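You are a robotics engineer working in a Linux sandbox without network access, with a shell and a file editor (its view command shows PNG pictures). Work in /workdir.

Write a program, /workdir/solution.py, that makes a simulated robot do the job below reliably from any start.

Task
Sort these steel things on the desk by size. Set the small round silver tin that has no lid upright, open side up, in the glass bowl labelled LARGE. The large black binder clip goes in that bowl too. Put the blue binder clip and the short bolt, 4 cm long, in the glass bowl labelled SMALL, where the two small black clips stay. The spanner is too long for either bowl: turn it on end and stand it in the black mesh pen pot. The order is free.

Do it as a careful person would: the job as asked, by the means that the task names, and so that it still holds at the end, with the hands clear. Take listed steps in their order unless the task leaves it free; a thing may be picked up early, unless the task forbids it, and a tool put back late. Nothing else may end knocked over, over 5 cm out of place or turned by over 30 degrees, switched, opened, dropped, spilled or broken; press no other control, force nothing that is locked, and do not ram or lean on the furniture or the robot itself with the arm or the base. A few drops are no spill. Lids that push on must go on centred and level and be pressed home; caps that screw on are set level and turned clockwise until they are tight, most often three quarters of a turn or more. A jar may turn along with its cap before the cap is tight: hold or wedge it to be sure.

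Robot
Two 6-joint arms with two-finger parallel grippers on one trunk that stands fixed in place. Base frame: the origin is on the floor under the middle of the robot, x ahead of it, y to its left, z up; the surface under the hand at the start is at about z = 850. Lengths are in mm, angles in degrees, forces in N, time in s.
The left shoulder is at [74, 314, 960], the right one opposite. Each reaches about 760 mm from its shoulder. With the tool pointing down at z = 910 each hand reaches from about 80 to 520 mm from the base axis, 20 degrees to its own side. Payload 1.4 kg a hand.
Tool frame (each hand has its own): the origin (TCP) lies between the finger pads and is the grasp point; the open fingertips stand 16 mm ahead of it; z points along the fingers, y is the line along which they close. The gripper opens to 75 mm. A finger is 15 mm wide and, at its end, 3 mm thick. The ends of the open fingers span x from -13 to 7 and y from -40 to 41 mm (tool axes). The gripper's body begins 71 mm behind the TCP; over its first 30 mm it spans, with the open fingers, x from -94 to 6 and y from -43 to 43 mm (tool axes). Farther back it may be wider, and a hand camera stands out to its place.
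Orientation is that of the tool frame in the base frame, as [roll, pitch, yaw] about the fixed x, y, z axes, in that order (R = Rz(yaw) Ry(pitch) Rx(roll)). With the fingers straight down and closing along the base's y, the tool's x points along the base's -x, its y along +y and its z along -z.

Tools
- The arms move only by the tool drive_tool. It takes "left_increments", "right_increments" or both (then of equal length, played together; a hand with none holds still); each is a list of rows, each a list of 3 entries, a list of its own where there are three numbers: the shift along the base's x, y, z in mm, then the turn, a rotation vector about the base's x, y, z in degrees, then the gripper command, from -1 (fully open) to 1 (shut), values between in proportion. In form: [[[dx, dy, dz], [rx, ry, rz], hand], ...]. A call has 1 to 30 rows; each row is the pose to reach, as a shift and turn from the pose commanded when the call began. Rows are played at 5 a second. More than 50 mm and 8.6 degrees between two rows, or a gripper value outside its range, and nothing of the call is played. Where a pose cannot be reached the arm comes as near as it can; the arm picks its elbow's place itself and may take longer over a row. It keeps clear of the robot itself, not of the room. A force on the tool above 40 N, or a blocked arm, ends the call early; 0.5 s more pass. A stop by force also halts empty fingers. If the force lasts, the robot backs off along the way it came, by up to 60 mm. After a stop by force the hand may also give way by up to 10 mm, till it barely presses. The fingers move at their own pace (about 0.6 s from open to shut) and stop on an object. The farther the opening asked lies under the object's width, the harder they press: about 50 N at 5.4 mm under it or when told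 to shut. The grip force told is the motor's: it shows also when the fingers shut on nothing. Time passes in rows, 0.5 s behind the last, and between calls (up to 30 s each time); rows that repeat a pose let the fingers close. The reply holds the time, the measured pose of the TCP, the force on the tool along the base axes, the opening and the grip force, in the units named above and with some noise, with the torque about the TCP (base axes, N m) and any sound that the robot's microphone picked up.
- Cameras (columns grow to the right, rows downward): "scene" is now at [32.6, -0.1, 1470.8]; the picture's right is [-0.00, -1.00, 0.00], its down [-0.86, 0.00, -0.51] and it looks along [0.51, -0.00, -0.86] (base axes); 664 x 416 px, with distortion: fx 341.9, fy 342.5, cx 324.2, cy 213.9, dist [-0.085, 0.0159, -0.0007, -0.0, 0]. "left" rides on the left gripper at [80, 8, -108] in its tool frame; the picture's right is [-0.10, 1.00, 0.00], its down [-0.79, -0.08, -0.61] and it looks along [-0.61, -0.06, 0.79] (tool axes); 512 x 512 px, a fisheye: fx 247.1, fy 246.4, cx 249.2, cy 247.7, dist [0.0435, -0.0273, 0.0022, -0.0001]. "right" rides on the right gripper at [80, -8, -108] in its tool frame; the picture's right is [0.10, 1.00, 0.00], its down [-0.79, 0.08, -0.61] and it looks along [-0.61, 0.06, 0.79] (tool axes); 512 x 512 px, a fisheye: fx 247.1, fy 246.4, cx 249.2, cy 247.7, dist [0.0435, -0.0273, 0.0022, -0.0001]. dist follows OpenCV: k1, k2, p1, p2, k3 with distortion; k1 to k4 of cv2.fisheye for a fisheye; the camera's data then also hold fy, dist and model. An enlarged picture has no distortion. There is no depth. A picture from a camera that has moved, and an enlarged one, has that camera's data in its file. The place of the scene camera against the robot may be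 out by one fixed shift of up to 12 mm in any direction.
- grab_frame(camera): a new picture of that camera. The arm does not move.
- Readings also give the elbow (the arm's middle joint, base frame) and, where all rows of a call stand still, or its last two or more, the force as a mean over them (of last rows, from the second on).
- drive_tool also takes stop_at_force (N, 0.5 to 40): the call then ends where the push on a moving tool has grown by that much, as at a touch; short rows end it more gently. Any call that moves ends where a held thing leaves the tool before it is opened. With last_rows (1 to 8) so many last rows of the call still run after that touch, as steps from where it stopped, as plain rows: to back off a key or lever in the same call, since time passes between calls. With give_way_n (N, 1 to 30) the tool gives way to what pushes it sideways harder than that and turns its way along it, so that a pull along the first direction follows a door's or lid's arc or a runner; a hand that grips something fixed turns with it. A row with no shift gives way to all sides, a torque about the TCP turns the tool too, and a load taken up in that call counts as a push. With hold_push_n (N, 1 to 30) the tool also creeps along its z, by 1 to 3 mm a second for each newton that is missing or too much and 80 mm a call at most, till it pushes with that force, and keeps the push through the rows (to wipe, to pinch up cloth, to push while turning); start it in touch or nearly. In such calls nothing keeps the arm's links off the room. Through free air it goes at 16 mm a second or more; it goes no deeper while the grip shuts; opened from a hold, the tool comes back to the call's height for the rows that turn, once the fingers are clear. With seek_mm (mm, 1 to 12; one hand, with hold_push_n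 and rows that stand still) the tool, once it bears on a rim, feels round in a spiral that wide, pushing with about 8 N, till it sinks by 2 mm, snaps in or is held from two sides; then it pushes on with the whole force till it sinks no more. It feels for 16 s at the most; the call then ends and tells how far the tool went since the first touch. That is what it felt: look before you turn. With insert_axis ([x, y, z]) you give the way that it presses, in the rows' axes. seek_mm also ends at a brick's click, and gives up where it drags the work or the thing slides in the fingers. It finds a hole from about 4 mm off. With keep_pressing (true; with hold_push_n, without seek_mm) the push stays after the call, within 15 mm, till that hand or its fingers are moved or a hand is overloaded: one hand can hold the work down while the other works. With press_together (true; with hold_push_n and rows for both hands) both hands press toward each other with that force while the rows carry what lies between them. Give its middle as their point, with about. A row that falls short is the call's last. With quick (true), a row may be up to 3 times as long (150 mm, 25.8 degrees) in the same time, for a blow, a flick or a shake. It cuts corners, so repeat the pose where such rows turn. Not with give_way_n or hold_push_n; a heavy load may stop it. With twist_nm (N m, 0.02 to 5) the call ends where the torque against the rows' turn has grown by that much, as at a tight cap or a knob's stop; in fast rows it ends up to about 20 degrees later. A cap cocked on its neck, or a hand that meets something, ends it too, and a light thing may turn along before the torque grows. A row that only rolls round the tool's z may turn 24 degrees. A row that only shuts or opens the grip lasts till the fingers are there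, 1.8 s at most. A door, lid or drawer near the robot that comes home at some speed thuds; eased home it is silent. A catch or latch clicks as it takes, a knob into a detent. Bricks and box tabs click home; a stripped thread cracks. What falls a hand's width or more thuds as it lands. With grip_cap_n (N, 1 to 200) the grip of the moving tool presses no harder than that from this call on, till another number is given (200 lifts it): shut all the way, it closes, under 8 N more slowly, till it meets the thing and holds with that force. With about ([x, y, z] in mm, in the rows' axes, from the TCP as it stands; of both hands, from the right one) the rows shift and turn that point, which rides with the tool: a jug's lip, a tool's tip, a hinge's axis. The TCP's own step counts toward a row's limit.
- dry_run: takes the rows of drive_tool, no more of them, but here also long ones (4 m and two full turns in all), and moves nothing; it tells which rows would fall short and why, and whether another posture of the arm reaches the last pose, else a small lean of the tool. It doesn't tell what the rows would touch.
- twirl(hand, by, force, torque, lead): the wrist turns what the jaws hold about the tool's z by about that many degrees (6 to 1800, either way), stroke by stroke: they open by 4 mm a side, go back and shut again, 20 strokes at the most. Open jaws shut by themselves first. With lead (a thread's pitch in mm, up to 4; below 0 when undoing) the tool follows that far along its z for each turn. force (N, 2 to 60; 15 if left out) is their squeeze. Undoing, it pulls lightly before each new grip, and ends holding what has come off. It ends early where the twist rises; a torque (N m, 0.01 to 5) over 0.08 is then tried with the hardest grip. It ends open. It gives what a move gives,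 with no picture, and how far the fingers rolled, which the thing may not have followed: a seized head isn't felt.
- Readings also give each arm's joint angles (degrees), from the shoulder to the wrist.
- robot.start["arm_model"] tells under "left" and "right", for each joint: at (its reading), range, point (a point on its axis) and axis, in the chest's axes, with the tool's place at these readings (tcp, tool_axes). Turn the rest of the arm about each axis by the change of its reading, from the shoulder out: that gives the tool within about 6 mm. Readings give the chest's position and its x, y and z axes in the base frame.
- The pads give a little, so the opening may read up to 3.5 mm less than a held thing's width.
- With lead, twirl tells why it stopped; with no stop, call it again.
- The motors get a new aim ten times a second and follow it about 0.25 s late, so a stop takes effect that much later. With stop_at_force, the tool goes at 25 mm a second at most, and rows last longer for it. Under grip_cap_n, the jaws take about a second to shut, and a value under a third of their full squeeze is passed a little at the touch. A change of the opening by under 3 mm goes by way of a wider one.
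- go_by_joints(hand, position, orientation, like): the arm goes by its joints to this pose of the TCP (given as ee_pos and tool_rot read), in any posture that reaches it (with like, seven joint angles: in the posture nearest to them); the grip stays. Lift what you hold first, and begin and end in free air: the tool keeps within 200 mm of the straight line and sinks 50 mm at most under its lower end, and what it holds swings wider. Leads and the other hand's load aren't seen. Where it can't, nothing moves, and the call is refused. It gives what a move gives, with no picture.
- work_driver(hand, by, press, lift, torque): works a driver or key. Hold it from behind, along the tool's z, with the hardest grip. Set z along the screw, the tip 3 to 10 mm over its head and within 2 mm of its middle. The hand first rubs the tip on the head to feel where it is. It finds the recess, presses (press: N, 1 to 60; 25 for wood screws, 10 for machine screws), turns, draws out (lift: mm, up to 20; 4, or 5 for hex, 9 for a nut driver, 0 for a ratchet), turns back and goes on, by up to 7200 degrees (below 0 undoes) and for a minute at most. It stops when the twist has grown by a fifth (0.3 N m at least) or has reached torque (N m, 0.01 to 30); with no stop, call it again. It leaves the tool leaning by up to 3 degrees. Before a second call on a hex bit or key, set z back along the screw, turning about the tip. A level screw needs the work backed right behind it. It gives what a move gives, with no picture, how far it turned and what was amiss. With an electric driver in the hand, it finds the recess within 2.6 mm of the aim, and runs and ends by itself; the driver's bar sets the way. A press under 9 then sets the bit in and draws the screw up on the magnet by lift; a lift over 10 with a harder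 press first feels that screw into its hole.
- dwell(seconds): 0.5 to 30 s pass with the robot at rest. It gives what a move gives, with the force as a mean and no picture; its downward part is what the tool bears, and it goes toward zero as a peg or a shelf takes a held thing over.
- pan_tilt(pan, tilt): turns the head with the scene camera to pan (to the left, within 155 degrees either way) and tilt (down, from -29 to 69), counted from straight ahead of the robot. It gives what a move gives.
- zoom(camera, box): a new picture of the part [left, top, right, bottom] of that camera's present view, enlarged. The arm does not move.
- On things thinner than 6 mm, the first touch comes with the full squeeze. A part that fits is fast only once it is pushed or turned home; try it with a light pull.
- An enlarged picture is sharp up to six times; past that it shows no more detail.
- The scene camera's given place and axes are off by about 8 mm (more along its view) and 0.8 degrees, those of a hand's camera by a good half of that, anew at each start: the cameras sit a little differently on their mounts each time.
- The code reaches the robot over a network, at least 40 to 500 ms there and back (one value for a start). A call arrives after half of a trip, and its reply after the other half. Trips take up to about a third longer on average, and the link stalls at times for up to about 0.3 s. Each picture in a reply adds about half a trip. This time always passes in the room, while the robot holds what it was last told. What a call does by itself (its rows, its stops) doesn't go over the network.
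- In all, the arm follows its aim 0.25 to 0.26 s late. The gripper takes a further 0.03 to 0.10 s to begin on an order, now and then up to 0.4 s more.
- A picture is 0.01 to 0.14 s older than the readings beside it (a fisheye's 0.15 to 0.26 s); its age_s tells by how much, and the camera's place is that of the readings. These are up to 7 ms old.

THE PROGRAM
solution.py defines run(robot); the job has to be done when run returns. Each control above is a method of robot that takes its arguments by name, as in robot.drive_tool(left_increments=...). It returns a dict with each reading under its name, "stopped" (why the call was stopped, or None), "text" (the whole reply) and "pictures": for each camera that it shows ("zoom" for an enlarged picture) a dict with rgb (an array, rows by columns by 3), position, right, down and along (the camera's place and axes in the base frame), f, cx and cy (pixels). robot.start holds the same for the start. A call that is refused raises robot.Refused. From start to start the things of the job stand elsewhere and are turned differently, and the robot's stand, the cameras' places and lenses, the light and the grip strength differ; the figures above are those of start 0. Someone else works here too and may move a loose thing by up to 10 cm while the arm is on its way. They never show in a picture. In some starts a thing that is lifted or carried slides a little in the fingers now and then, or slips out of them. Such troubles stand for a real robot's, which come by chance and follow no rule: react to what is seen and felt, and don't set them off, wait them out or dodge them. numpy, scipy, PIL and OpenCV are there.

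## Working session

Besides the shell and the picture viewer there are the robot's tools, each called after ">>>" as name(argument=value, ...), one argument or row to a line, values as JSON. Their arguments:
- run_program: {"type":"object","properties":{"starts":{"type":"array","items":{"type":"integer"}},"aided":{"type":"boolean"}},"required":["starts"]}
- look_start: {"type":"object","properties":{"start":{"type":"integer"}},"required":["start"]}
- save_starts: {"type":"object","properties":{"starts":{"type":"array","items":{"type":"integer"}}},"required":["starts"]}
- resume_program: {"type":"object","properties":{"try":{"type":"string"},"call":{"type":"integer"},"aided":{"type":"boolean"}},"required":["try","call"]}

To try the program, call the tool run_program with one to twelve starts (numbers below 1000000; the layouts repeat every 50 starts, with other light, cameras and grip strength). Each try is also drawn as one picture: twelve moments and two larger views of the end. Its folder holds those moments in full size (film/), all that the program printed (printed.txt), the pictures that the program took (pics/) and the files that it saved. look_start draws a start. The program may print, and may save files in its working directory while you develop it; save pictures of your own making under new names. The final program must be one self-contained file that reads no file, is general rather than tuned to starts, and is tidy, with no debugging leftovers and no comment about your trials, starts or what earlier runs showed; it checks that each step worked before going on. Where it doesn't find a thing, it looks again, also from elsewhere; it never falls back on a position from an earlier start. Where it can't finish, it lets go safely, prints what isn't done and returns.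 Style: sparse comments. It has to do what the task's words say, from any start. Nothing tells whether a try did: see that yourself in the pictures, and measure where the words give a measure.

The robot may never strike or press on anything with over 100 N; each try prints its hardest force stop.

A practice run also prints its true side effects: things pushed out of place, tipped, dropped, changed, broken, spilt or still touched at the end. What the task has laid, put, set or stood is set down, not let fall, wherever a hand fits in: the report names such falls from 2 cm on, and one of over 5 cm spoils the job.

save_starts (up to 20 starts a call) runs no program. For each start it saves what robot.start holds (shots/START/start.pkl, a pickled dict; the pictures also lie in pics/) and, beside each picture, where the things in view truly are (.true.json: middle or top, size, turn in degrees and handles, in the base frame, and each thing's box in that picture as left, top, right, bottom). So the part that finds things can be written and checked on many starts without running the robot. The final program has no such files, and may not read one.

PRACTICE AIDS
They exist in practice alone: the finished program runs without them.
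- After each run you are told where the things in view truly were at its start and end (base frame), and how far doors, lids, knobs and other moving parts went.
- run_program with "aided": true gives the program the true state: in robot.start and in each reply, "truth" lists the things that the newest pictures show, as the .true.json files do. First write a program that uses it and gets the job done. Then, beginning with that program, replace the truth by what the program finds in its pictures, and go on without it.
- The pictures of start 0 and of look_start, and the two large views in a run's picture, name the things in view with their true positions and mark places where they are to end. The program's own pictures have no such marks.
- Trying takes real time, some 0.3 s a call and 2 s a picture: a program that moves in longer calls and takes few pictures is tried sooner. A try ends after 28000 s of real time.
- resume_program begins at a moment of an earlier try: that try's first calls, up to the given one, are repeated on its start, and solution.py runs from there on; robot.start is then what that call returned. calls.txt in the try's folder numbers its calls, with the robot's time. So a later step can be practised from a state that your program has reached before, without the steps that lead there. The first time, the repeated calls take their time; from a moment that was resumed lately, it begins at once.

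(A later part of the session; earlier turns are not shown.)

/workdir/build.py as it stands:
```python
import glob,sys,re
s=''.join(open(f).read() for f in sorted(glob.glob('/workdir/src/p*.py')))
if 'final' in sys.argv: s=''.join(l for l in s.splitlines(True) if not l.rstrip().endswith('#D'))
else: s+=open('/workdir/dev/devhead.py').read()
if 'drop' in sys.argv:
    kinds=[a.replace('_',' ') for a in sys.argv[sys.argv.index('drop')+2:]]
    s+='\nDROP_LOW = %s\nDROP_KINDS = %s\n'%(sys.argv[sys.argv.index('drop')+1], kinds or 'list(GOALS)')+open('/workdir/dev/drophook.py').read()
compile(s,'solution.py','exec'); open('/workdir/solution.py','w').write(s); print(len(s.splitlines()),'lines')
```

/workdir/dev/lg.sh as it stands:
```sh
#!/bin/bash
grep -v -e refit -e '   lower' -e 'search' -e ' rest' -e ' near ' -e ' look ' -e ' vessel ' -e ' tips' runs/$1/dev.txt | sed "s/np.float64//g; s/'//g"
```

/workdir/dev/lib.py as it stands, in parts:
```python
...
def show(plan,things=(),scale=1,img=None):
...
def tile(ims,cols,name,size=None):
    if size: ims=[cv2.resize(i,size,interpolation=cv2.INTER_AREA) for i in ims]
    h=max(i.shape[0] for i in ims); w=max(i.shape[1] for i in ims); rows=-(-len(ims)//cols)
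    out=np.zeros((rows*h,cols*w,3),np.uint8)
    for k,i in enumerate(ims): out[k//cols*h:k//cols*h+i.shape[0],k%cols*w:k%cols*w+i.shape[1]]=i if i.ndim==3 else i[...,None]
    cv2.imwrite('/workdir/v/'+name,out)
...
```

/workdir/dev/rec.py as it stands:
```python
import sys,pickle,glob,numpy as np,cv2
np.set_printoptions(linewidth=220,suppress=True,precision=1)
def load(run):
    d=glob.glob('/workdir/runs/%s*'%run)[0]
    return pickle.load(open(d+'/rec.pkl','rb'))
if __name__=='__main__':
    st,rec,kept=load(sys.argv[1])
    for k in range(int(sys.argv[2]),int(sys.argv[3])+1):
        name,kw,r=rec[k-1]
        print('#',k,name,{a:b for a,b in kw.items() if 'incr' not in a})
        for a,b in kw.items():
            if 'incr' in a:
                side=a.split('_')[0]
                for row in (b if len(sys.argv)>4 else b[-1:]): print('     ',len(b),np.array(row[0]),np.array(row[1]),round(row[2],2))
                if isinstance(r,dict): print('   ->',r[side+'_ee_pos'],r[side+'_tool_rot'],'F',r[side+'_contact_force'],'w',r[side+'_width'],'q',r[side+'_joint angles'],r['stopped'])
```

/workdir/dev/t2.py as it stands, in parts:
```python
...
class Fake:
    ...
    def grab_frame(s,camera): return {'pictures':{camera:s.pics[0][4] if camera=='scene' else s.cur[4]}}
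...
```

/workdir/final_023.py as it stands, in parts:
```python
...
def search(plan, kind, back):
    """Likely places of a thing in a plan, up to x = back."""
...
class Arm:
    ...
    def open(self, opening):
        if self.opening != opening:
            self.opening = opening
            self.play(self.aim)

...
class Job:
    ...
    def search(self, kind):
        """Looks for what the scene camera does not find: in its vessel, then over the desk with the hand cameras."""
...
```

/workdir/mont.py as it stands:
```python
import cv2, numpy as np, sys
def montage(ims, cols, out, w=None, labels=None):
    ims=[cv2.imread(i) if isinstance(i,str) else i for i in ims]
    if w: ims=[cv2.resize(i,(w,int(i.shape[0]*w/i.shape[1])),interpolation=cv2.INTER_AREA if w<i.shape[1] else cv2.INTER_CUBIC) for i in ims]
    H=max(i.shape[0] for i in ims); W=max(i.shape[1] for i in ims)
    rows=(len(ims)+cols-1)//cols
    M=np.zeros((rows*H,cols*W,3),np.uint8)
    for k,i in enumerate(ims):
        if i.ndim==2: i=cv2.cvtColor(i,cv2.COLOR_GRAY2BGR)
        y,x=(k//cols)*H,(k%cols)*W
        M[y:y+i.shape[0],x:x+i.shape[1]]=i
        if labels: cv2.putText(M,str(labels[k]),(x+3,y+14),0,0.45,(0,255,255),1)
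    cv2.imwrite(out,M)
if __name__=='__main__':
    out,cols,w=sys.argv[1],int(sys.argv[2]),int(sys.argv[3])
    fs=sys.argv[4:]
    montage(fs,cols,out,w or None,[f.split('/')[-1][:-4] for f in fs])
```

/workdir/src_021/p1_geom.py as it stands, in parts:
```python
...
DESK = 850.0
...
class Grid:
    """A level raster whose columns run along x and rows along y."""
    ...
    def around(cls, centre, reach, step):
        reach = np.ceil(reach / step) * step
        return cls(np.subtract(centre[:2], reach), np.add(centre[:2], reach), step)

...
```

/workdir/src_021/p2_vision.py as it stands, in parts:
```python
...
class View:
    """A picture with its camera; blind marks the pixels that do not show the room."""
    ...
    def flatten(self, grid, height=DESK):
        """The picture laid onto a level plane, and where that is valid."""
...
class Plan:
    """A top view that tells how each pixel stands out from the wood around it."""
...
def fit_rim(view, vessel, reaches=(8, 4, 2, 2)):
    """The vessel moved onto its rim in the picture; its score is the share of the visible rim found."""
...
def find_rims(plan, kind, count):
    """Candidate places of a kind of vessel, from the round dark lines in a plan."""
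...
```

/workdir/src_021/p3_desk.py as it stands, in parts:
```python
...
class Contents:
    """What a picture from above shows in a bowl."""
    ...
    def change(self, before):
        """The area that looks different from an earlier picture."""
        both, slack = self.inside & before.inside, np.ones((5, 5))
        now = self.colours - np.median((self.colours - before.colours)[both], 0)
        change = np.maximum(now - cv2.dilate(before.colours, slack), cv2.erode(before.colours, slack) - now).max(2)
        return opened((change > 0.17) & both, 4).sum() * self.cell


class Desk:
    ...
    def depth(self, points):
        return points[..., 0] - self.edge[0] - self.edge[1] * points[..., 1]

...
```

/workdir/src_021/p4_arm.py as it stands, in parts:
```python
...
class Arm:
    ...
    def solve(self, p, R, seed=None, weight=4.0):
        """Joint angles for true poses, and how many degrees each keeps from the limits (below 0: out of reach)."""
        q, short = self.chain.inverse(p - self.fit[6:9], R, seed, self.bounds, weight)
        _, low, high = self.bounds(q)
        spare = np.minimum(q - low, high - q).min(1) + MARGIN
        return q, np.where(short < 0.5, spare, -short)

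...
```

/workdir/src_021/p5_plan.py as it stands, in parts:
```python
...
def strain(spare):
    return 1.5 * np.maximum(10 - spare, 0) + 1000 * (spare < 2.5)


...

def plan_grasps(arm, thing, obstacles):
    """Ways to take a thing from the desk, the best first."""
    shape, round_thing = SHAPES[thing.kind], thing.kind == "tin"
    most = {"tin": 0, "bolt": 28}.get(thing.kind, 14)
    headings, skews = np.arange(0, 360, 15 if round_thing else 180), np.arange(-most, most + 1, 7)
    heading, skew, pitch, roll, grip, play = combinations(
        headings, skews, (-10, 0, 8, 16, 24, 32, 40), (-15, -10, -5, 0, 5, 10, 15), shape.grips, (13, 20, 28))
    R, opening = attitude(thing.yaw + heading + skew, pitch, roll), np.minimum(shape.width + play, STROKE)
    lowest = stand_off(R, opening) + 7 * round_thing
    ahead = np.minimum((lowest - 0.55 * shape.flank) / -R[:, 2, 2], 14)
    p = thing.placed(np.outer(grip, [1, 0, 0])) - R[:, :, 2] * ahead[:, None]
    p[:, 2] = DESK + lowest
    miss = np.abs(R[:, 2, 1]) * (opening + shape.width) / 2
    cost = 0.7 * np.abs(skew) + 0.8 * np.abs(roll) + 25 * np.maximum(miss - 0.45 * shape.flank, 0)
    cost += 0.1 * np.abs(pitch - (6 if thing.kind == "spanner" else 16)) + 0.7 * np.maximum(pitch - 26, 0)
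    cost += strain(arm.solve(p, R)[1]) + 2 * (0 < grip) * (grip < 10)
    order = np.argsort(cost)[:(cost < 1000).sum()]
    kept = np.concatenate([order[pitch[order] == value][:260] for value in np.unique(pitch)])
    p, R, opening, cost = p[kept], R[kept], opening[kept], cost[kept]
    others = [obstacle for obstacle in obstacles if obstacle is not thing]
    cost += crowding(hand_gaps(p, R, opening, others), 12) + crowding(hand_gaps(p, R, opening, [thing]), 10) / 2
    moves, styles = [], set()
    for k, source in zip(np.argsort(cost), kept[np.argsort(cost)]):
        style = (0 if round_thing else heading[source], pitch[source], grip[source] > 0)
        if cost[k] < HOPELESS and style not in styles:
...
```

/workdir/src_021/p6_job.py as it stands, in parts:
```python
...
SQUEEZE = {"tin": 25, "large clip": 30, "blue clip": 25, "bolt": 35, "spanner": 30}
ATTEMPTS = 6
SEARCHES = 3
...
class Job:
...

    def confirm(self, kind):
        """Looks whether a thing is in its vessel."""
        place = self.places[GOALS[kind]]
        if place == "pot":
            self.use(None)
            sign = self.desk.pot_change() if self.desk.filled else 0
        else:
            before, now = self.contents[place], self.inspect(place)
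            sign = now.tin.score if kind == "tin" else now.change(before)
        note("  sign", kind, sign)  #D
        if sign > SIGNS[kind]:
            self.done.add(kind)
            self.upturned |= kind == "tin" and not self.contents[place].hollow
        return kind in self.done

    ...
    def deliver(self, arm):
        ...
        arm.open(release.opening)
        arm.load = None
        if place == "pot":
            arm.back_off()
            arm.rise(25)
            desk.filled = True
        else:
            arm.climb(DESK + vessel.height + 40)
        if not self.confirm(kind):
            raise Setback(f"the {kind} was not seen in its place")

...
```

```bash
cd /workdir; bash dev/lg.sh 024_start36 | sed -n '/pick large/,/pick bolt/p' | cut -c1-260; echo; bash dev/lg.sh 024_start37 | sed -n '/pick bolt/,/pick spanner/p' | cut -c1-260; echo;  bash dev/lg.sh 024_start29 | sed -n '/pick bolt/,/pick spanner/p' | cut -c1-260
```

```text
#117  pick large clip left c8 ypr(-41 32 0) o60 -> c69 ypr(-100 32 20) o38 gap4 [ 16.9  -3.5   2.    0.  -26. ]
#126    seen [0.5 1.5] 2.8 0.84 1.0
#138    down 1.8 [ 0.4 -0.9  1.8] [-0.2 -0.  -0.1]
#139    width 31.5
#148    rim left [-0.2 -0.2] 0.9 0.81
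#160    set c69 ypr(-100 32 20) o38 gap4 [ 16.9  -3.5   2.    0.  -26. ] -1.6 [ 2.  -1.6 -1.6] [-0.5 -0.6 -0.2] 31.5
#170    rim left [-0.3 -0.1] 0.98 1.0
#170    inspect left 0.31 1131.0
#170    sign large clip 1461.75
#178    empty 0
#179  survey {left: [592.0, 159.0], right: [523.0, -277.0], pot: [628.0, -40.0]} {blue clip: ([623.0, -282.0], 97, 0.48), spanner: ([498.0, -37.0], -65, 0.64), bolt: ([427.0, -264.0], -103, 0.5)}
#179  pick blue clip right c120 ypr(83 40 -10) o32 -> c23 ypr(-100 -0 0) o25 gap9 [12.6 12.5  2.8  9.9 24. ]
#188    seen [ 1. -4.] -1.5 0.54 1.0
#203    down -2.8 [ 0.9 -1.2 -2.8] [ 0.1 -0.6 -0.1]
#204    width 0.0
#205 !! Looking again: the grip on the blue clip failed.
#220    empty 0
#221  survey {left: [592.0, 159.0], right: [523.0, -277.0], pot: [628.0, -40.0]} {blue clip: ([636.0, -276.0], 93, 0.62), spanner: ([498.0, -37.0], -65, 0.64), bolt: ([427.0, -264.0], -103, 0.5)}
#221  pick blue clip right c76 ypr(-73 40 10) o32 -> c9 ypr(-100 -0 0) o25 gap10 [ 3.4  8.   8.   0.  22. ]
#230    seen [0.  1.5] 3.4 0.59 1.0
#247    down -2.5 [ 2.4 -0.1 -2.5] [-0.  -0.7 -0.1]
#248    width 0.0
#249 !! Looking again: the grip on the blue clip failed.
#264    empty 0
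#265  survey {left: [592.0, 159.0], right: [523.0, -277.0], pot: [627.0, -40.0]} {blue clip: ([650.0, -274.0], 122, 0.67), spanner: ([498.0, -37.0], -65, 0.64), bolt: ([427.0, -264.0], -103, 0.5)}
#265  pick blue clip right c27 ypr(-44 32 5) o32 -> c21 ypr(40 32 0) o25 gap9 [10.5  9.1  1.6 15.6 15.6]
#274    seen [0. 1.] 2.5 0.64 1.0
#293    down -1.9 [ 0.5 -0.8 -1.9] [-0.2 -0.5 -0.1]
#294    width 18.2
#303    rim right [-0.   0.9] 0.82 0.87
#314    set c21 ypr(40 32 0) o25 gap9 [10.5  9.1  1.6 15.6 15.6] -1.1 [-0.9  0.1 -1.1] [-0.1  0.1  0. ] 18.2
#324    rim right [-0.6  0.2] 1.0 1.0
#324    inspect right 0.16 392.25
#324    sign blue clip 489.25
#332    empty 0
#333  survey {left: [592.0, 159.0], right: [523.0, -277.0], pot: [628.0, -40.0]} {spanner: ([498.0, -37.0], -65, 0.64), bolt: ([427.0, -264.0], -103, 0.5)}
#333  pick bolt right c2 ypr(77 16 0) o27 -> c22 ypr(60 32 20) o13 gap6 [  3.2   9.3   9.3 -18.4  18.4]

#239  pick bolt right c18 ypr(92 16 0) o20 -> c40 ypr(0 32 -20) o13 gap7 [  5.4   4.2   4.6   9.9 -24. ]
#248    seen [-0.5  0.5] 6.2 0.57 0.76
#260    down 1.3 [-0.1  0.5  1.3] [ 0.2 -0.2  0. ]
#261    width 5.5
#270    rim right [-0.1  0.3] 0.79 0.9
#282    set c40 ypr(0 32 -20) o13 gap7 [  5.4   4.2   4.6   9.9 -24. ] -1.1 [-0.3  0.1 -1.1] [ 0.1 -0.2 -0.1] 5.5
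#293    rim right [ 0.3 -0. ] 0.88 1.0
#293    inspect right 0.15 476.0
#293    sign bolt 433.25
#301    empty 0
#302  survey {left: [480.0, 81.0], right: [373.0, -202.0], pot: [507.0, -163.0]} {spanner: ([394.0, -36.0], -175, 0.69)}
#302  pick spanner right c0 ypr(5 8 0) o41 -> c0 ypr(60 93 0) o45 gap24

#233  pick bolt right c4 ypr(-81 -0 0) o27 -> c40 ypr(-40 42 20) o13 gap8 [15.2  5.5  7.4 18.4 18.4]
#242    seen [0.5 0.5] 0.0 0.51 1.0
#252    down -0.5 [ 0.8  0.9 -0.5] [ 0.1 -0.3  0. ]
#253    width 5.7
#262    rim right [-0.  0.] 0.71 0.92
#273    set c40 ypr(-40 42 20) o13 gap8 [15.2  5.5  7.4 18.4 18.4] -0.5 [ 0.  -0.3 -0.5] [ 0.1 -0.2 -0.1] 5.7
#283    rim right [-0.1  0. ] 0.99 1.0
#283    inspect right 0.15 302.0
#283    sign bolt 1609.5
#291    empty 0
#292  survey {left: [577.0, 219.0], right: [585.0, -135.0], pot: [537.0, 69.0]} {spanner: ([446.0, 62.0], 103, 0.62)}
#292  pick spanner right c3 ypr(-77 -10 0) o41 -> c0 ypr(60 75 0) o45 gap25
```

```bash
cd /workdir; sed -n '/^# -* shapes/,$p;/^class Shape/,$p' src/p1_geom.py | head -190
```

```text
# ---------------------------------------------------------------- shapes

WRIST = np.array([-44.0, 0.0, -166.5])
FINGERTIP = np.array([6.7, 0.0, 15.0])


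def finger_section(depth, opening, side):
    """The corners of one finger's cross section, at a depth behind its tip."""
    back = np.interp(depth, [0, 53, 76], [-4, -58, -94])
    thick = np.interp(depth, [0, 25, 70], [3, 7, 27])
    rib, thin = max(back, -18), 3 + 0.12 * depth
    outline = [(7, 0), (7, thick), (rib, thick if rib > back else thin), (back, thin), (back, 0)]
    return np.array([(x, side * (opening / 2 + y), 16 - depth) for x, y in outline])


def hand_hulls(opening):
    fingers = [np.vstack([finger_section(depth, opening, side) for depth in span])
               for side in (-1, 1) for span in ((0, 25), (25, 53), (53, 80))]
    return fingers + [block((-94, 7), (-opening / 2 - 28, opening / 2 + 28), (-62, -76)),
                      block((-94, 7), (-44, 44), (-66, -92)), drum(-44, 0, 30, -90, -140)]


CAMERA_HULL = block((0, 101), (-20, 20), (-97, -129))


@functools.lru_cache(maxsize=64)
def hand_points(opening):
    """Points on the outside of the gripper, its camera and the wrist, in the tool frame."""
    points = []
    for side, depth in itertools.product((-1, 1), (0, 4, 9, 15, 21, 27, 33, 39, 45, 51, 58, 66, 76)):
        corners = finger_section(depth, opening, side)
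        points += [along(a, b, 9)[:-1] for a, b in zip(corners[:-1], corners[1:])] + [corners[-1:]]
    points.append(block(np.linspace(-94, 7, 7), np.linspace(-44, 44, 6), (-66, -92)))
    points += [circle([-44, 0, z], 34, 10) for z in (-110, -135, -160, -185)]
    points.append(block(np.linspace(-5, 70, 8), (-9, 9), (-109, -121)))
    points.append(block((69, 85, 101), (-20, 0, 20), (-97, -113, -129)))
    return np.unique(np.vstack(points).round(1), axis=0).astype(np.float32)


class Shape:
class Shape:
    """A thing as convex parts, in a frame on the desk whose y is the line it is gripped along."""
    """A thing as convex parts, in a frame on the desk whose y is the line it is gripped along."""


    def __init__(self, colour, parts, width, flank, grips, wires=(), faces=(), holes=()):
    def __init__(self, colour, parts, width, flank, grips, wires=(), faces=(), holes=()):
        self.colour, self.parts, self.width, self.flank, self.grips = colour, parts, width, flank, grips
        self.colour, self.parts, self.width, self.flank, self.grips = colour, parts, width, flank, grips
        self.wires, self.faces, self.holes = wires, faces, holes
        self.wires, self.faces, self.holes = wires, faces, holes
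        self.height = max(part[:, 2].max() for part in parts)
        self.height = max(part[:, 2].max() for part in parts)
        corners = [along(a, b, 5) for part in parts if len(part) == 8 for a, b in itertools.combinations(part, 2)]
        corners = [along(a, b, 5) for part in parts if len(part) == 8 for a, b in itertools.combinations(part, 2)]
        body = np.vstack(corners + parts)
        body = np.vstack(corners + parts)
        points = np.vstack([body] + [along(a, b, 4) for wire in wires for a, b in zip(wire[:-1], wire[1:])])
        points = np.vstack([body] + [along(a, b, 4) for wire in wires for a, b in zip(wire[:-1], wire[1:])])
        kept = np.unique(np.round(points / 4), axis=0, return_index=True)[1]
        kept = np.unique(np.round(points / 4), axis=0, return_index=True)[1]
        self.points, self.solid = points[kept], kept < len(body)
        self.points, self.solid = points[kept], kept < len(body)
        self.reach = np.linalg.norm(points[:, :2], axis=1).max()
        self.reach = np.linalg.norm(points[:, :2], axis=1).max()




def binder_clip(colour, scale):
def binder_clip(colour, scale):
    body = np.vstack([block([-10.5], (-16, 16), (0, 14)), block([11.5], (-16, 16), (3.5, 9))])
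    body = np.vstack([block([-10.5], (-16, 16), (0, 14)), block([11.5], (-16, 16), (3.5, 9))])
    half = np.array([(11, 5.5), (28, 2.6), (38, 6.8), (43, 4.8), (45, 0)])
    half = np.array([(11, 5.5), (28, 2.6), (38, 6.8), (43, 4.8), (45, 0)])
    loop = np.vstack([half, half[-2::-1] * [1, -1]])
    loop = np.vstack([half, half[-2::-1] * [1, -1]])
    wires = [np.column_stack([loop, np.interp(loop[:, 0], (11, 45), heights)]) * scale for heights in ((8, 7), (4, 1))]
    wires = [np.column_stack([loop, np.interp(loop[:, 0], (11, 45), heights)]) * scale for heights in ((8, 7), (4, 1))]
    return Shape(colour, [body * scale], 32 * scale, 13 * scale, [-3 * scale, 3.5 * scale], wires)
    return Shape(colour, [body * scale], 32 * scale, 13 * scale, [-3 * scale, 3.5 * scale], wires)




def rod(start, end, radius, height):
def rod(start, end, radius, height):
    return drum(0, 0, radius, start, end)[:, [2, 0, 1]] + [0, 0, height]
    return drum(0, 0, radius, start, end)[:, [2, 0, 1]] + [0, 0, height]




SHAPES = {
SHAPES = {
    "tin": Shape("steel", [drum(0, 0, 20, 0, 19)], 40, 19, [0], faces=[circle([0, 0, 19], 19.3)]),
    "tin": Shape("steel", [drum(0, 0, 20, 0, 19)], 40, 19, [0], faces=[circle([0, 0, 19], 19.3)]),
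    "large clip": binder_clip("dark", 1.0),
    "large clip": binder_clip("dark", 1.0),
    "blue clip": binder_clip("blue", 0.6),
    "blue clip": binder_clip("blue", 0.6),
    "bolt": Shape("steel", [rod(-21, -15.5, 6.4, 6)] + [rod(x, x + 12, 3.6, 5) for x in (-15.5, -3.5, 8.5)],
    "bolt": Shape("steel", [rod(-21, -15.5, 6.4, 6)] + [rod(x, x + 12, 3.6, 5) for x in (-15.5, -3.5, 8.5)],
                  7.2, 8, [0, 5]),
                  7.2, 8, [0, 5]),
    "spanner": Shape("steel", [drum(-76.5, 0, 10.3, 0, 9), block((-68, 36), (-6.3, 6.3), (2, 6.5)),
    "spanner": Shape("steel", [drum(-76.5, 0, 10.3, 0, 9), block((-68, 36), (-6.3, 6.3), (2, 6.5)),
                               np.vstack([block([36], (-6.4, 6.4), (2, 6.5)), block([61], (-8.6, 8.6), (2, 6.5))]),
                               np.vstack([block([36], (-6.4, 6.4), (2, 6.5)), block([61], (-8.6, 8.6), (2, 6.5))]),
                               drum(73, 0, 14.3, 1, 7)], 12.6, 7, [-48, -40, 36, 44],
                               drum(73, 0, 14.3, 1, 7)], 12.6, 7, [-48, -40, 36, 44],
                     holes=[drum(-76.5, 0, 6, 5, 9), block((67, 90), (-6, 6), (1, 7))]),
                     holes=[drum(-76.5, 0, 6, 5, 9), block((67, 90), (-6, 6), (1, 7))]),
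}
}


# rim: radius, height above the desk, and the width of the dark line it draws
# rim: radius, height above the desk, and the width of the dark line it draws
RIMS = {"bowl": (51.05, 54.5, 3.0), "pot": (38.5, 94.5, 4.5)}
RIMS = {"bowl": (51.05, 54.5, 3.0), "pot": (38.5, 94.5, 4.5)}
# radius against height of the surface that is met from above
# radius against height of the surface that is met from above
PROFILES = {"bowl": ([0, 22, 30, 37, 43, 47, 49, 49.5, 53], [6, 6, 7.5, 12, 20, 31, 43, 56, 56]),
PROFILES = {"bowl": ([0, 22, 30, 37, 43, 47, 49, 49.5, 53], [6, 6, 7.5, 12, 20, 31, 43, 56, 56]),
            "wall": ([0, 40, 43, 47, 49, 49.5, 53], [-1, -1, 20, 31, 43, 56, 56]),
            "wall": ([0, 40, 43, 47, 49, 49.5, 53], [-1, -1, 20, 31, 43, 56, 56]),
            "pot": ([0, 35, 35.5, 41], [3, 3, 98, 98]),
            "pot": ([0, 35, 35.5, 41], [3, 3, 98, 98]),
            "tin": ([0, 20], [19, 19]),
            "tin": ([0, 20], [19, 19]),
            "filled pot": ([0, 58], [172, 172])}
            "filled pot": ([0, 58], [172, 172])}




def gap_table(radii, heights):
def gap_table(radii, heights):
    """Signed distance to a round thing over height and radius, in steps of half a millimetre."""
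    """Signed distance to a round thing over height and radius, in steps of half a millimetre."""
    solid = np.arange(0, 200, 0.5)[:, None] < np.interp(np.arange(0, 85, 0.5), radii, heights, right=-1)
    solid = np.arange(0, 200, 0.5)[:, None] < np.interp(np.arange(0, 85, 0.5), radii, heights, right=-1)
    return np.float32(distance_transform_edt(~solid) - distance_transform_edt(solid)) / 2
    return np.float32(distance_transform_edt(~solid) - distance_transform_edt(solid)) / 2




GAPS = {kind: gap_table(*profile) for kind, profile in PROFILES.items()}
GAPS = {kind: gap_table(*profile) for kind, profile in PROFILES.items()}




class Thing:
class Thing:
    def __init__(self, kind, at, yaw=0.0, score=0.0):
    def __init__(self, kind, at, yaw=0.0, score=0.0):
        self.kind, self.at, self.yaw, self.score, self.seen = kind, np.array(at, float), yaw, score, 0.0
        self.kind, self.at, self.yaw, self.score, self.seen = kind, np.array(at, float), yaw, score, 0.0
        if kind in PROFILES:
        if kind in PROFILES:
            self.reach, self.height = (values[-1] for values in PROFILES[kind])
            self.reach, self.height = (values[-1] for values in PROFILES[kind])
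        else:
        else:
            self.reach, self.height = SHAPES[kind].reach, SHAPES[kind].height
            self.reach, self.height = SHAPES[kind].reach, SHAPES[kind].height


    def placed(self, points):
    def placed(self, points):
        return points @ turn(self.yaw * UP).T + self.at
        return points @ turn(self.yaw * UP).T + self.at


    def hulls(self):
    def hulls(self):
        if self.kind not in SHAPES:
        if self.kind not in SHAPES:
            return [np.vstack([circle(self.at, min(self.reach, 45)), circle(self.at + self.height * UP, self.reach)])]
            return [np.vstack([circle(self.at, min(self.reach, 45)), circle(self.at + self.height * UP, self.reach)])]
        shape = SHAPES[self.kind]
        shape = SHAPES[self.kind]
        return [self.placed(part) for part in (*shape.parts, *shape.wires)]
        return [self.placed(part) for part in (*shape.parts, *shape.wires)]


    def gap(self, points):
```

```bash
cd /workdir; awk 'NR>1{printf "%s:%s(%.1f) ", $1, substr($4,1,2), $2-p} {p=$2}' runs/023_start37/calls.txt | tr ' ' '\n' | sed -n '250,440p' | tr '\n' ' '; head -3 runs/023_start37/calls.txt; python3 dev/rec.py 024_start37 256 262
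```

```text
251:zo(0.9) 252:dr(2.5) 253:dw(1.4) 254:gr(0.4) 255:dr(2.4) 256:dr(1.2) 257:dr(1.2) 258:dr(1.3) 259:dr(1.5) 260:dr(1.4) 261:dr(1.1) 262:dr(1.0) 263:dr(1.2) 264:dr(1.1) 265:dr(1.1) 266:dr(1.1) 267:dr(1.1) 268:dr(1.1) 269:dr(6.5) 270:dr(1.7) 271:dw(1.4) 272:dr(1.3) 273:dr(1.3) 274:dr(1.3) 275:dr(2.1) 276:dr(1.5) 277:dr(2.5) 278:dr(5.3) 279:zo(0.5) 280:zo(0.7) 281:zo(0.5) 282:zo(0.7) 283:zo(0.5) 284:zo(0.6) 285:zo(4.9) 286:dr(8.5) 287:dr(5.2) 288:dr(1.8) 289:dw(1.4) 290:gr(0.4) 291:zo(1.0) 292:dr(2.7) 293:dw(1.4) 294:gr(0.4) 295:dr(2.5) 296:dr(1.4) 297:dr(1.3) 298:dr(1.0) 299:dr(1.2) 300:dr(1.1) 301:dr(1.1) 302:dr(1.0) 303:dr(1.1) 304:dr(1.1) 305:dr(1.1) 306:dr(1.1) 307:dr(6.5) 308:dr(1.8) 309:dw(1.3) 310:dr(1.3) 311:dr(1.3) 312:dr(1.3) 313:dr(2.1) 314:dr(1.5) 315:dr(2.5) 316:dr(5.3) 317:zo(0.5) 318:zo(0.6) 319:zo(0.6) 320:zo(0.6) 321:zo(0.5) 322:zo(0.6) 323:zo(4.4) 324:dr(6.8) 325:dr(5.2) 326:dr(1.8) 327:dw(1.4) 328:gr(0.5) 329:zo(0.9) 330:dr(2.7) 331:dw(1.5) 332:gr(0.4) 333:dr(3.1) 334:dr(1.5) 335:dr(1.4) 336:dr(1.3) 337:dr(1.1) 338:dr(1.1) 339:dr(1.1) 340:dr(1.2) 341:dr(1.1) 342:dr(1.2) 343:dr(1.1) 344:dr(1.2) 345:dr(1.1) 346:dr(6.5) 347:dr(1.7) 348:dw(1.4) 349:dr(1.0) 350:dr(1.4) 351:dr(1.3) 352:dr(2.1) 353:dr(1.7) 354:dr(2.5) 355:dr(5.3) 356:zo(0.5) 357:zo(0.5) 358:zo(0.6) 359:zo(0.6) 360:zo(0.7) 361:zo(0.6) 362:zo(4.5) 363:dr(7.7) 364:dr(5.5) 365:dr(1.8) 366:dw(1.5) 367:gr(0.4) 368:zo(0.9) 369:dr(2.4) 370:dw(1.4) 371:gr(0.4) 372:dr(2.6) 373:dr(1.1) 374:dr(1.3) 375:dr(1.3) 376:dr(1.3) 377:dr(1.3) 378:dr(1.3) 379:dr(1.1) 380:dr(1.2) 381:dr(1.1) 382:dr(1.1) 383:dr(1.3) 384:dr(1.0) 385:dr(1.2) 386:dr(1.0) 387:dr(1.1) 388:dr(6.6) 389:dr(1.6) 390:dw(1.5) 391:dr(1.2) 392:dr(1.3) 393:dr(1.3) 394:dr(2.1) 395:dr(1.4) 396:dr(2.6) 397:dr(5.2) 398:zo(0.5) 399:zo(0.5)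 400:zo(0.6) 401:zo(0.6) 402:zo(0.7) 403:zo(0.6) 404:zo(5.0) 405:dr(7.9) 406:dr(5.1) 407:dr(2.1) 408:dw(1.4) 409:gr(0.3) 410:zo(1.0) 411:dr(2.7) 412:dw(1.4) 413:gr(0.4) 414:dr(3.0) 415:dr(1.3) 416:dr(1.3) 417:dr(1.1) 418:dr(1.1) 419:dr(1.2) 420:dr(1.1) 421:dr(1.1) 422:dr(1.1) 423:dr(1.1) 424:dr(1.2) 425:dr(1.1) 426:dr(1.1) 427:dr(2.1) 428:dr(2.1) 429:dr(3.5) 430:dr(4.7) 431:dw(1.5) 432:gr(0.4) 433:zo(0.9) 434:dr(2.2) 435:dw(1.3) 436:gr(0.4) 437:dr(1.8) 438:dr(1.3) 439:dr(1.5) 440:dr(1.3) 441:dr(1.3) 1 2.6 s drive_tool
2 5.5 s drive_tool
3 8.2 s drive_tool
# 256 drive_tool {}
      1 [-0.1  0.  -2. ] [ 0.  -0.   0.1] 0.46
   -> [306.7, -64.1, 869.6] [-178.9, 17.3, -80.2] F [-0.9, 0.6, 2.1] w 20.0 q [43.0, 15.3, 0.0, 112.0, 42.2, 76.2, -55.4] None
# 257 drive_tool {}
      1 [-0.6 -0.5 -2. ] [ 0.  -0.   0.1] 0.46
   -> [306.4, -64.2, 869.0] [-178.9, 17.3, -80.2] F [2.7, 2.4, 2.1] w 20.0 q [43.0, 15.3, 0.0, 112.1, 42.0, 76.2, -55.4] None
# 258 drive_tool {}
      1 [-0.3 -0.4 -2. ] [ 0.  -0.   0.1] 0.46
   -> [306.6, -64.4, 868.9] [-178.9, 17.3, -80.2] F [1.4, 2.4, 4.1] w 20.0 q [42.9, 15.3, 0.0, 112.2, 41.9, 76.2, -55.4] None
# 259 drive_tool {}
      1 [-0.5 -0.2 -2. ] [ 0.  -0.   0.1] 0.46
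   -> [306.3, -64.1, 868.8] [-178.7, 17.4, -80.0] F [2.4, 1.8, 6.0] w 20.0 q [43.0, 15.1, 0.0, 112.4, 41.7, 76.2, -55.5] None
# 260 drive_tool {}
      1 [1.4 2.2 4.5] [ 0.3 -0.3 -0.3] 0.46
   -> [306.1, -64.0, 869.0] [-178.6, 17.5, -80.0] F [1.5, 1.4, 3.5] w 20.0 q [43.0, 14.9, 0.0, 112.6, 41.5, 76.2, -55.4] None
# 261 drive_tool {'grip_cap_n': 35}
      4 [0. 0. 0.] [0. 0. 0.] 1.0
   -> [304.3, -64.3, 869.0] [-178.8, 17.7, -80.0] F [-0.7, -1.0, 3.0] w 5.5 q [43.1, 14.7, 0.0, 112.9, 41.5, 76.0, -55.3] None
# 262 drive_tool {}
      7 [-2.1 -0.3 35.5] [0.4 0.  0. ] 1.0
   -> [302.0, -66.9, 894.0] [-179.6, 17.2, -80.3] F [-0.2, -0.8, -2.2] w 5.5 q [43.0, 12.9, 0.0, 109.0, 48.1, 75.9, -55.4] None
```

```bash
cd /workdir; cat > solution.py <<'E'
def run(robot):
    s = robot.start
    print({k: v for k, v in s.items() if k.startswith("right") or k in ("stopped", "text")})
    robot.grab_frame(camera="right")
E
```

```text
(no output)
```

>>> resume_program(
  try="023_start37",
  call=269,
)

```text
start 37: the program ran to its end; ended at 479 s after 1 calls; force stops 0; side effects: none; picture: runs/025_start37/film.png
truly, at the start (base frame, mm): silver disc tin middle [520.0, 278.0, 859.0], turned 96.0 degrees; LARGE bowl top [496.0, 68.0, 856.0], turned -89.0 degrees; large binder clip middle [393.0, 142.0, 857.0], turned 149.0 degrees; glass bowl middle [496.0, 68.0, 878.0], turned -89.0 degrees; blue binder clip middle [501.0, -262.0, 854.0], turned -66.0 degrees; glass bowl middle [388.0, -212.0, 878.0], turned 0.0 degrees; small bolt middle [306.0, -67.0, 856.0], turned -88.0 degrees; spanner middle [413.0, -50.0, 854.0], turned -176.0 degrees; pen pot middle [526.0, -177.0, 899.0], turned 96.0 degrees; small binder clip jaw middle [393.0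, -213.0, 862.0], turned to -0.0 degrees (shut 0.0, open 38.0); small binder clip jaw middle [402.0, -192.0, 867.0], turned to -0.0 degrees (shut 0.0, open 38.0); blue binder clip jaw middle [502.0, -262.0, 856.0], turned to -0.0 degrees (shut 0.0, open 38.0); kitchen scale tare button middle [614.0, 445.0, 869.0], slid to -0.0 (shut 0.0, open 2.0); pick-up magnet middle [590.0, 370.0, 872.0], turned -90.0 degrees; cell tester middle [619.0, 675.0, 862.0], turned -90.0 degrees; cell tester test button middle [640.0, 644.0, 876.0], slid to -0.0 (shut 0.0, open 5.0)
truly, at the end (base frame, mm): silver disc tin middle [506.0, 74.0, 865.0], turned 45.0 degrees; LARGE bowl top [496.0, 68.0, 856.0], turned -89.0 degrees; large binder clip middle [485.0, 53.0, 867.0], turned -54.0 degrees; glass bowl middle [496.0, 68.0, 878.0], turned -89.0 degrees; glass bowl middle [388.0, -212.0, 878.0], turned 0.0 degrees; small bolt middle [306.0, -67.0, 856.0], turned -88.0 degrees; spanner middle [413.0, -50.0, 854.0], turned -176.0 degrees; pen pot middle [526.0, -177.0, 899.0], turned 96.0 degrees; large binder clip jaw middle [483.0, 52.0, 871.0], turned to -0.0 degrees (shut 0.0, open 38.0); large binder clip lever middle [501.0, 64.0, 888.0], turned to -0.0 degrees (shut 0.0, open 160.0); large binder clip lever middle [504.0, 66.0, 884.0], turned to 0.0 degrees (shut 0.0, open 160.0); pick-up magnet middle [590.0, 370.0, 872.0], turned -90.0 degrees; kitchen scale tare button middle [614.0, 445.0, 869.0], slid to -0.0 (shut 0.0, open 2.0); cell tester test button middle [640.0, 644.0, 876.0], slid to -0.0 (shut 0.0, open 5.0); cell tester middle [619.0, 675.0, 862.0], turned -90.0 degrees; kitchen scale middle [700.0, 500.0, 859.0], turned -90.0 degrees
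truly, parts that move: small binder clip jaw turns from 0 (shut) to 38 (open) degrees: -0 at the start, -0 to -0 on the way, -0 at the end; small binder clip jaw turns from 0 (shut) to 38 (open) degrees: -0 at the start, -0 to -0 on the way, -0 at the end; blue binder clip jaw turns from 0 (shut) to 38 (open) degrees: -0 at the start, -0 to -0 on the way, -0 at the end; kitchen scale tare button slides from 0 (shut) to 2 (open) mm: -0 at the start, -0 to -0 on the way, -0 at the end; cell tester test button slides from 0 (shut) to 5 (open) mm: -0 at the start, -0 to -0 on the way, -0 at the end; large binder clip lever turns from 0 (shut) to 160 (open) degrees: -0 at the start, -0 to -0 on the way, -0 at the end; large binder clip lever turns from 0 (shut) to 160 (open) degrees: -0 at the start, -0 to -0 on the way, -0 at the end; large binder clip jaw turns from 0 (shut) to 38 (open) degrees: -0 at the start, -0 to -0 on the way, -0 at the end
{'stopped': None, 'text': "clock: 478.0\nleft_ee_pos: [291.4, 493.3, 1016.9]\nleft_tool_rot: [179.1, 14.1, -136.4]\nleft_contact_force: [0.3, 0.6, 0.2]\nleft_mean force: [0.34, 0.24, 0.09]\nleft_torque: [0.02, -0.01, 0.02]\nleft_width: 75.0\nleft_grasp_force: 0.1\nleft_joint angles: [-39.4, 3.5, 0.0, 91.8, 70.7, 91.9, 4.1]\nleft_elbow: [88.0, 322.8, 1224.1]\nright_ee_pos: [302.8, -62.7, 869.3]\nright_tool_rot: [-165.9, 32.6, -85.7]\nright_contact_force: [0.3, -0.3, 4.7]\nright_mean force: [0.05, -0.62, 4.25]\nright_torque: [-0.03, -0.09, 0.04]\nright_width: 13.3\nright_grasp_force: 29.8\nright_joint angles: [41.9, 0.6, 0.0, 134.8, 12.5, 74.6, -43.8]\nright_elbow: [76.9, -285.0, 1224.1]\nright joints allow a turn about the tool's z of: [170.0, -70.0]\nchest position: [-0.2, 0.1, 960.1]\nchest axes: [[1.0, 0.0, 0.0001], [0.0, 1.0,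 0.0], [-0.0001, 0.0, 1.0]]\nhead pan, tilt: [-0.1, 53.0]", 'right_ee_pos': [302.8, -62.7, 869.3], 'right_tool_rot': [-165.9, 32.6, -85.7], 'right_contact_force': [0.3, -0.3, 4.7], 'right_mean force': [0.05, -0.62, 4.25], 'right_torque': [-0.03, -0.09, 0.04], 'right_width': 13.3, 'right_grasp_force': 29.8, 'right_joint angles': [41.9, 0.6, 0.0, 134.8, 12.5, 74.6, -43.8], 'right_elbow': [76.9, -285.0, 1224.1], "right joints allow a turn about the tool's z of": [170.0, -70.0]}
```

```bash
cd /workdir; cp final_023.py solution.py; cat > dev/grips.py <<'E'
import glob,re
rows=[]
for f in sorted(glob.glob('/workdir/runs/0*/dev.txt')):
    run=f.split('/')[-2]
    if int(run[:3])<11: continue
    cur=None
    for l in open(f):
        m=re.search(r'pick (.*) (left|right) c(\d+) ypr\((\S+) (\S+) (\S+)\) o(\d+) -> c(\d+)',l)
        if m: cur=[run,m[1],int(m[3]),int(m[5]),int(m[6]),int(m[7]),int(m[8])]
        m=re.search(r'nudge .*',l)
        if m: print(run,m[0][:100])
        m=re.search(r'down (\S+)',l)
        if m and cur: down=m[1]
        m=re.search(r'width (\S+)',l)
        if m and cur: rows.append(cur+[down,float(m[1])]); cur=None
W={'tin':40,'large clip':32,'blue clip':19.2,'bolt':7.2,'spanner':12.6}
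print(len(rows))
for r in sorted(rows,key=lambda r:(r[1],r[2])):
    bad=not -4.5<r[-1]-W[r[1]]<5.5
    if bad or r[2]>25 or abs(r[4])>=10: print(r,'BAD'*bad)
E
python3 dev/grips.py
```

```text
017_start113 nudge tin left c12 ypr(90 36 12) o6 gap4 [-48.   0.   0.]
017_start113 nudge large clip left c19 ypr(-0 36 0) o6 gap9 [41.6 24.   0. ]
017_start113 nudge spanner left c13 ypr(-90 36 0) o6 gap5 [-12.4 -46.4   0. ]
017_start114 nudge tin left c12 ypr(75 36 12) o6 gap4 [-46.4  12.4   0. ]
017_start114 nudge large clip left c12 ypr(-90 36 0) o6 gap5 [-12.4 -46.4   0. ]
017_start115 nudge tin left c16 ypr(90 36 0) o6 gap5 [ 0. 48.  0.]
017_start115 nudge large clip left c9 ypr(-90 36 0) o6 gap4 [-54.1 -14.5   0. ]
017_start115 nudge spanner left c10 ypr(-90 24 0) o6 gap5 [-24.  -41.6   0. ]
017_start116 nudge tin left c16 ypr(-45 36 0) o6 gap3 [-33.9 -33.9   0. ]
017_start116 nudge large clip left c19 ypr(-75 36 0) o6 gap7 [ 33.9 -33.9   0. ]
017_start116 nudge spanner right c4 ypr(75 36 0) o6 gap6 [-46.4 -12.4   0. ]
323
['024_start36', 'blue clip', 27, 32, 5, 32, 21, '-1.9', 18.2] 
['017_start113', 'blue clip', 51, 0, 10, 32, 22, '0.4', 18.3] 
['024_start36', 'blue clip', 76, 40, 10, 32, 9, '-2.5', 0.0] BAD
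['017_start115', 'blue clip', 114, 0, 10, 32, 13, '0.7', 18.6] 
['024_start36', 'blue clip', 120, 40, -10, 32, 23, '-2.8', 0.0] BAD
['019_start103', 'bolt', 21, 16, -15, 20, 21, '-1.6', 5.4] 
['019_start108', 'bolt', 23, 24, -15, 20, 46, '0.2', 5.6] 
['016_start108', 'bolt', 24, 24, -15, 20, 44, '-0.5', 5.6] 
['018_start22', 'bolt', 24, 16, -15, 20, 21, '-1.6', 5.5] 
['011_start58', 'bolt', 27, 0, 15, 20, 54, '1.3', 5.7] 
['015_start102', 'bolt', 30, 32, 15, 20, 44, '0.4', 5.8] 
['016_start108', 'bolt', 39, 24, -15, 20, 44, '-0.0', 5.6] 
['018_start22', 'bolt', 60, 16, 15, 20, 41, '-5.0', 5.5] 
['017_start113', 'large clip', 30, 16, -5, 45, 42, '-1.0', 31.2] 
['011_start13', 'large clip', 49, 16, -10, 45, 37, '1.2', 31.8] 
['011_start63', 'large clip', 56, 8, -10, 45, 34, '0.0', 32.0] 
['016_start104', 'large clip', 56, 40, -5, 60, 24, '1.0', 31.2] 
['016_start110', 'large clip', 60, 40, 10, 45, 84, '1.5', 31.4] 
['016_start112', 'large clip', 93, 40, 10, 45, 87, '-0.9', 32.0] 
['020_start159', 'spanner', 30, 24, 10, 26, 7, '0.5', 11.7] 
['015_start105', 'tin', 1, 24, 0, 68, 9, '0.6', 0.8] BAD
```

```bash
cd /workdir; for k in tin "large clip" "blue clip" bolt spanner; do echo -n "$k: "; cat runs/01[6-9]*/dev.txt runs/02*/dev.txt 2>/dev/null | grep "sign $k" | awk '{printf "%.2f\n", $NF}' | sort -n | head -14 | tr '\n' ' '; echo; done
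cat > dev/sg.py <<'E'
from lib import *
import json
def pic(run,name):
    d=json.load(open('/workdir/runs/%s/pics/%s.json'%(run,name))); d['rgb']=cv2.imread('/workdir/runs/%s/pics/%s.png'%(run,name))[...,::-1].copy(); return View(d)
def cont(run,name):
    v=pic(run,name); g=Grid((260,-620),(820,620),1.0); plan=Plan(g,*v.flatten(g),v.eye)
    b=max((fit_rim(v,r,(8,5,4,2)) for r in find_rims(plan,'bowl',6)),key=lambda f:f.score*f.seen)
    return Contents(v,b),v,b
cs=[cont('023_start29',n) for n in('067_right','259_right','352_right','369_right','483_right','511_right')]
ims=[]
for (a,_,_),(b,v,bowl) in zip(cs[:-1],cs[1:]):
    print(bowl.at,round(bowl.score,2),b.change(a),b.change(cs[1][0]))
for c,v,b in cs:
    g=Grid.around(b.at,80,0.5); p=Plan(g,*v.flatten(g,DESK+11),v.eye); p.valid=c.inside; ims.append(show(p))
tile(ims,6,'a.png')
E
python3 dev/sg.py
```

```text
tin: 0.50 0.52 0.53 0.54 0.58 0.60 0.60 0.60 0.61 0.61 0.61 0.61 0.61 0.62 
large clip: 746.25 1022.50 1053.25 1118.00 1133.00 1134.00 1137.00 1141.25 1144.25 1165.00 1169.00 1170.50 1172.00 1191.75 
blue clip: 316.75 412.50 434.25 435.50 440.75 441.50 444.25 444.50 453.50 456.50 459.75 465.75 466.75 478.00 
bolt: 235.00 245.25 287.00 293.00 307.50 317.25 323.50 352.25 364.00 373.50 379.50 433.25 437.25 472.25 
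spanner: 215.00 217.00 225.00 368.00 458.00 485.00 526.00 657.00 798.00 1012.00 1013.00 1143.00 1153.00 1178.00 
[ 595.  -149.1  850. ] 0.21 728.5 0.0
[ 592.9 -148.4  850. ] 0.36 413.75 413.75
[ 592.7 -144.7  850. ] 0.24 5.0 643.0
[ 592.4 -145.1  850. ] 0.33 0.0 671.25
[ 592.4 -144.9  850. ] 0.31 0.0 732.0
```

View /workdir/v/a.png

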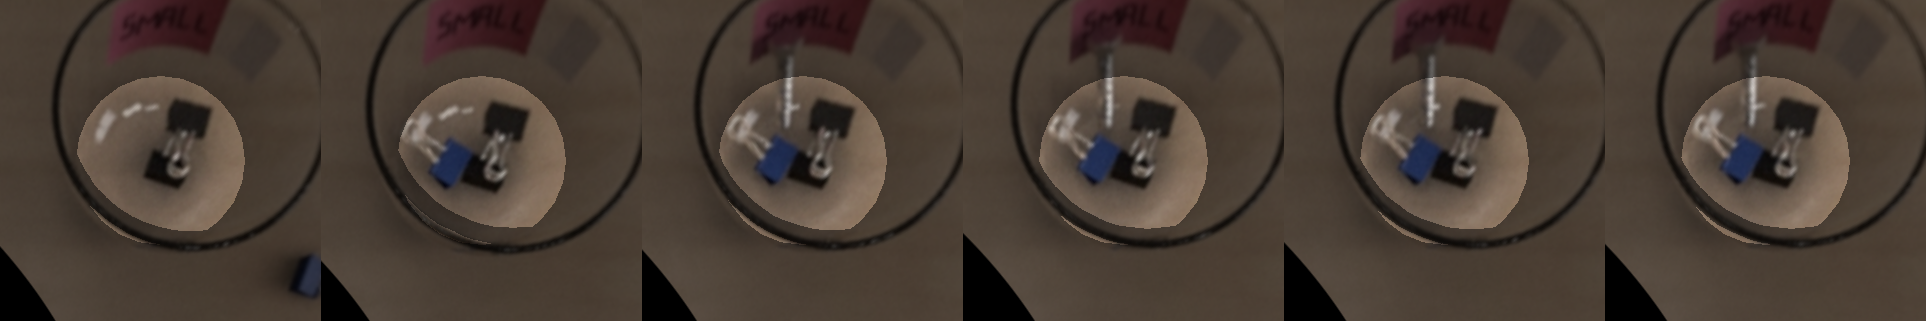

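```bash
cd /workdir; cat > dev/e24.py <<'E'
import sys; sys.path.insert(0,'dev'); from ed import *
sub('p5','''def plan_grasps(arm, thing, obstacles):''','''def snagging(desk, p, R, opening):
    """The cost of a fingertip beyond the desk's edge: unless it is the higher one, it catches there as it shuts."""
    across = np.multiply.outer((-1, 1), R[:, :, 1] * opening[:, None])
    beyond = desk.depth(p + 16 * R[:, :, 2] + across / 2) < 5
    return 30 * (np.maximum(1.5 - across[..., 2], 0) * beyond).sum(0)


def plan_grasps(arm, thing, obstacles):''')
sub('p5','''    cost += strain(arm.solve(p, R)[1]) + 2 * (0 < grip) * (grip < 10)
''','''    cost += strain(arm.solve(p, R)[1]) + snagging(arm.desk, p, R, opening) + 2 * (0 < grip) * (grip < 10)
''')
sub('p6','''    def confirm(self, kind):
        """Looks whether a thing is in its vessel."""''','''    def confirm(self, kind, released=False):
        """Looks whether a thing is in its vessel; a part of it will do if it has just been let go in a bowl."""''')
sub('p6','''else now.change(before)
''','''else now.change(before) * (3 if released else 1)
''')
sub('p6','''        if not self.confirm(kind):
            raise''','''        if not self.confirm(kind, released=True):
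            raise''')
sub('p6','ATTEMPTS = 6','ATTEMPTS = 8')
E
python3 dev/e24.py; cat dev/same.py; ls dev | tr '\n' ' '
```

```text
"""same RUN: feeds the recorded replies to the present solution.py; tells the largest difference in the rows"""
import sys,types,os,cv2,numpy as np
from rec import load
st,rec,kept=load(sys.argv[1]); del kept
os.makedirs('/tmp/rp',exist_ok=True); src=open('/workdir/solution.py').read(); os.chdir('/tmp/rp')
m=types.ModuleType('sol'); sys.modules['sol']=m; exec(compile(src,'sol','exec'),m.__dict__)
class End(BaseException): pass
class Fake:
    class Refused(Exception): pass
    start=st; n=0; worst=(0,0)
    def __getattr__(s,name):
        if name.startswith('__'): raise AttributeError(name)
        def call(**k):
            if s.n>=len(rec): raise End
            nm,kw,r=rec[s.n]; s.n+=1
            if nm!=name or kw.keys()!=k.keys(): print('diverged at',s.n,nm,name); raise End
            for a in k:
                if 'incr' in a: s.worst=max(s.worst,(float(np.abs(np.subtract(k[a][-1][0],kw[a][-1][0])).max()),s.n))
            if isinstance(r,str): raise s.Refused(r)
            r=dict(r); r['pictures']={a:{**p,'rgb':cv2.imdecode(p['rgb'],-1)} for a,p in r['pictures'].items()}
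            return r
        return call
fake=Fake(); m.keep=lambda *a:None
try: m.Job(fake).run()
except End: pass
print('replayed',fake.n,'of',len(rec),'worst',fake.worst)
a1.py a10.py a2.py a3.py a4.py a5.py a6.py a7.py a8.py a9.py aims aims.py base0.py bumps.py devhead.py drophook.py drophook0.py e24.py ed.py ends.py endsf.py exp1.py exp2.py grips.py hook_sight.py kv.py lg.sh lib.py models.py models2.py models3.py models4.py models5.py moves.py poses.pkl poses2.pkl rec.py replay.py runs s1.py s2.py s3.py s4.py s5.py s6.py same.py sg.py sight sight.py stall.py stall2.py states stress.py t1.py t10.py t11.py t12.py t13.py t2.py t20.py t21.py t22.py t23.py t3.py t5.py t6.py t7.py t8.py t9.py 
```

```bash
cd /workdir; python3 build.py; sed 's/^try: m.Job(fake).run()/_p=m.Job.plan\ndef plan(s,thing):\n    if thing.kind=="bolt":\n        print("edge",s.desk.edge,"depth",s.desk.depth(thing.at),thing.yaw)\n        for g in m.plan_grasps(s.arms["right"],thing,s.desk.obstacles()): print(m.describe(g), m.snagging(s.desk,g.p[None],g.R[None],np.array([g.opening])))\n        r=_p(s,thing); print("->",m.describe(r[1])); raise End\n    return _p(s,thing)\nm.Job.plan=plan\ntry: m.Job(fake).run()/' dev/same.py > dev/same2.py; timeout 560 python3 dev/same2.py 024_start37; tail -1 /tmp/rp/dev.txt
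```

```text
1922 lines
edge (np.float64(283.0), np.float64(0.0)) depth 6.0 -88.03670946498494
c23 ypr(92 24 5) o20 [0.]
c24 ypr(92 24 5) o20 [0.]
c24 ypr(92 16 5) o20 [0.]
c24 ypr(92 16 5) o20 [0.]
c25 ypr(92 8 5) o20 [0.]
c26 ypr(92 8 5) o20 [0.]
c33 ypr(85 32 5) o20 [0.]
c34 ypr(85 32 5) o20 [0.]
c37 ypr(92 -0 5) o20 [0.]
c39 ypr(85 40 5) o20 [0.]
c40 ypr(92 -0 5) o20 [0.]
c41 ypr(85 40 5) o20 [0.]
c42 ypr(-81 -10 -5) o20 [0.]
c44 ypr(-74 8 -5) o20 [0.]
c45 ypr(-74 -0 -5) o20 [0.]
c49 ypr(92 -10 5) o20 [0.]
c50 ypr(99 -10 5) o20 [0.]
c52 ypr(-67 16 -5) o20 [0.]
c54 ypr(-81 -10 -5) o20 [0.]
c57 ypr(-74 8 -5) o20 [0.]
c63 ypr(-81 -0 -10) o20 [0.]
c64 ypr(-67 24 -10) o20 [0.]
c78 ypr(-67 16 -5) o20 [0.]
c81 ypr(-60 24 -5) o20 [0.]
c87 ypr(-60 32 -5) o20 [0.]
c137 ypr(-60 32 -10) o27 [0.]
-> c24 ypr(92 16 5) o20
replayed 239 of 361 worst (0.0, 231)
#0  pick bolt right c24 ypr(92 16 5) o20 -> c40 ypr(0 32 -20) o13 gap7 [  5.4   4.2   4.3   9.9 -24. ]
```

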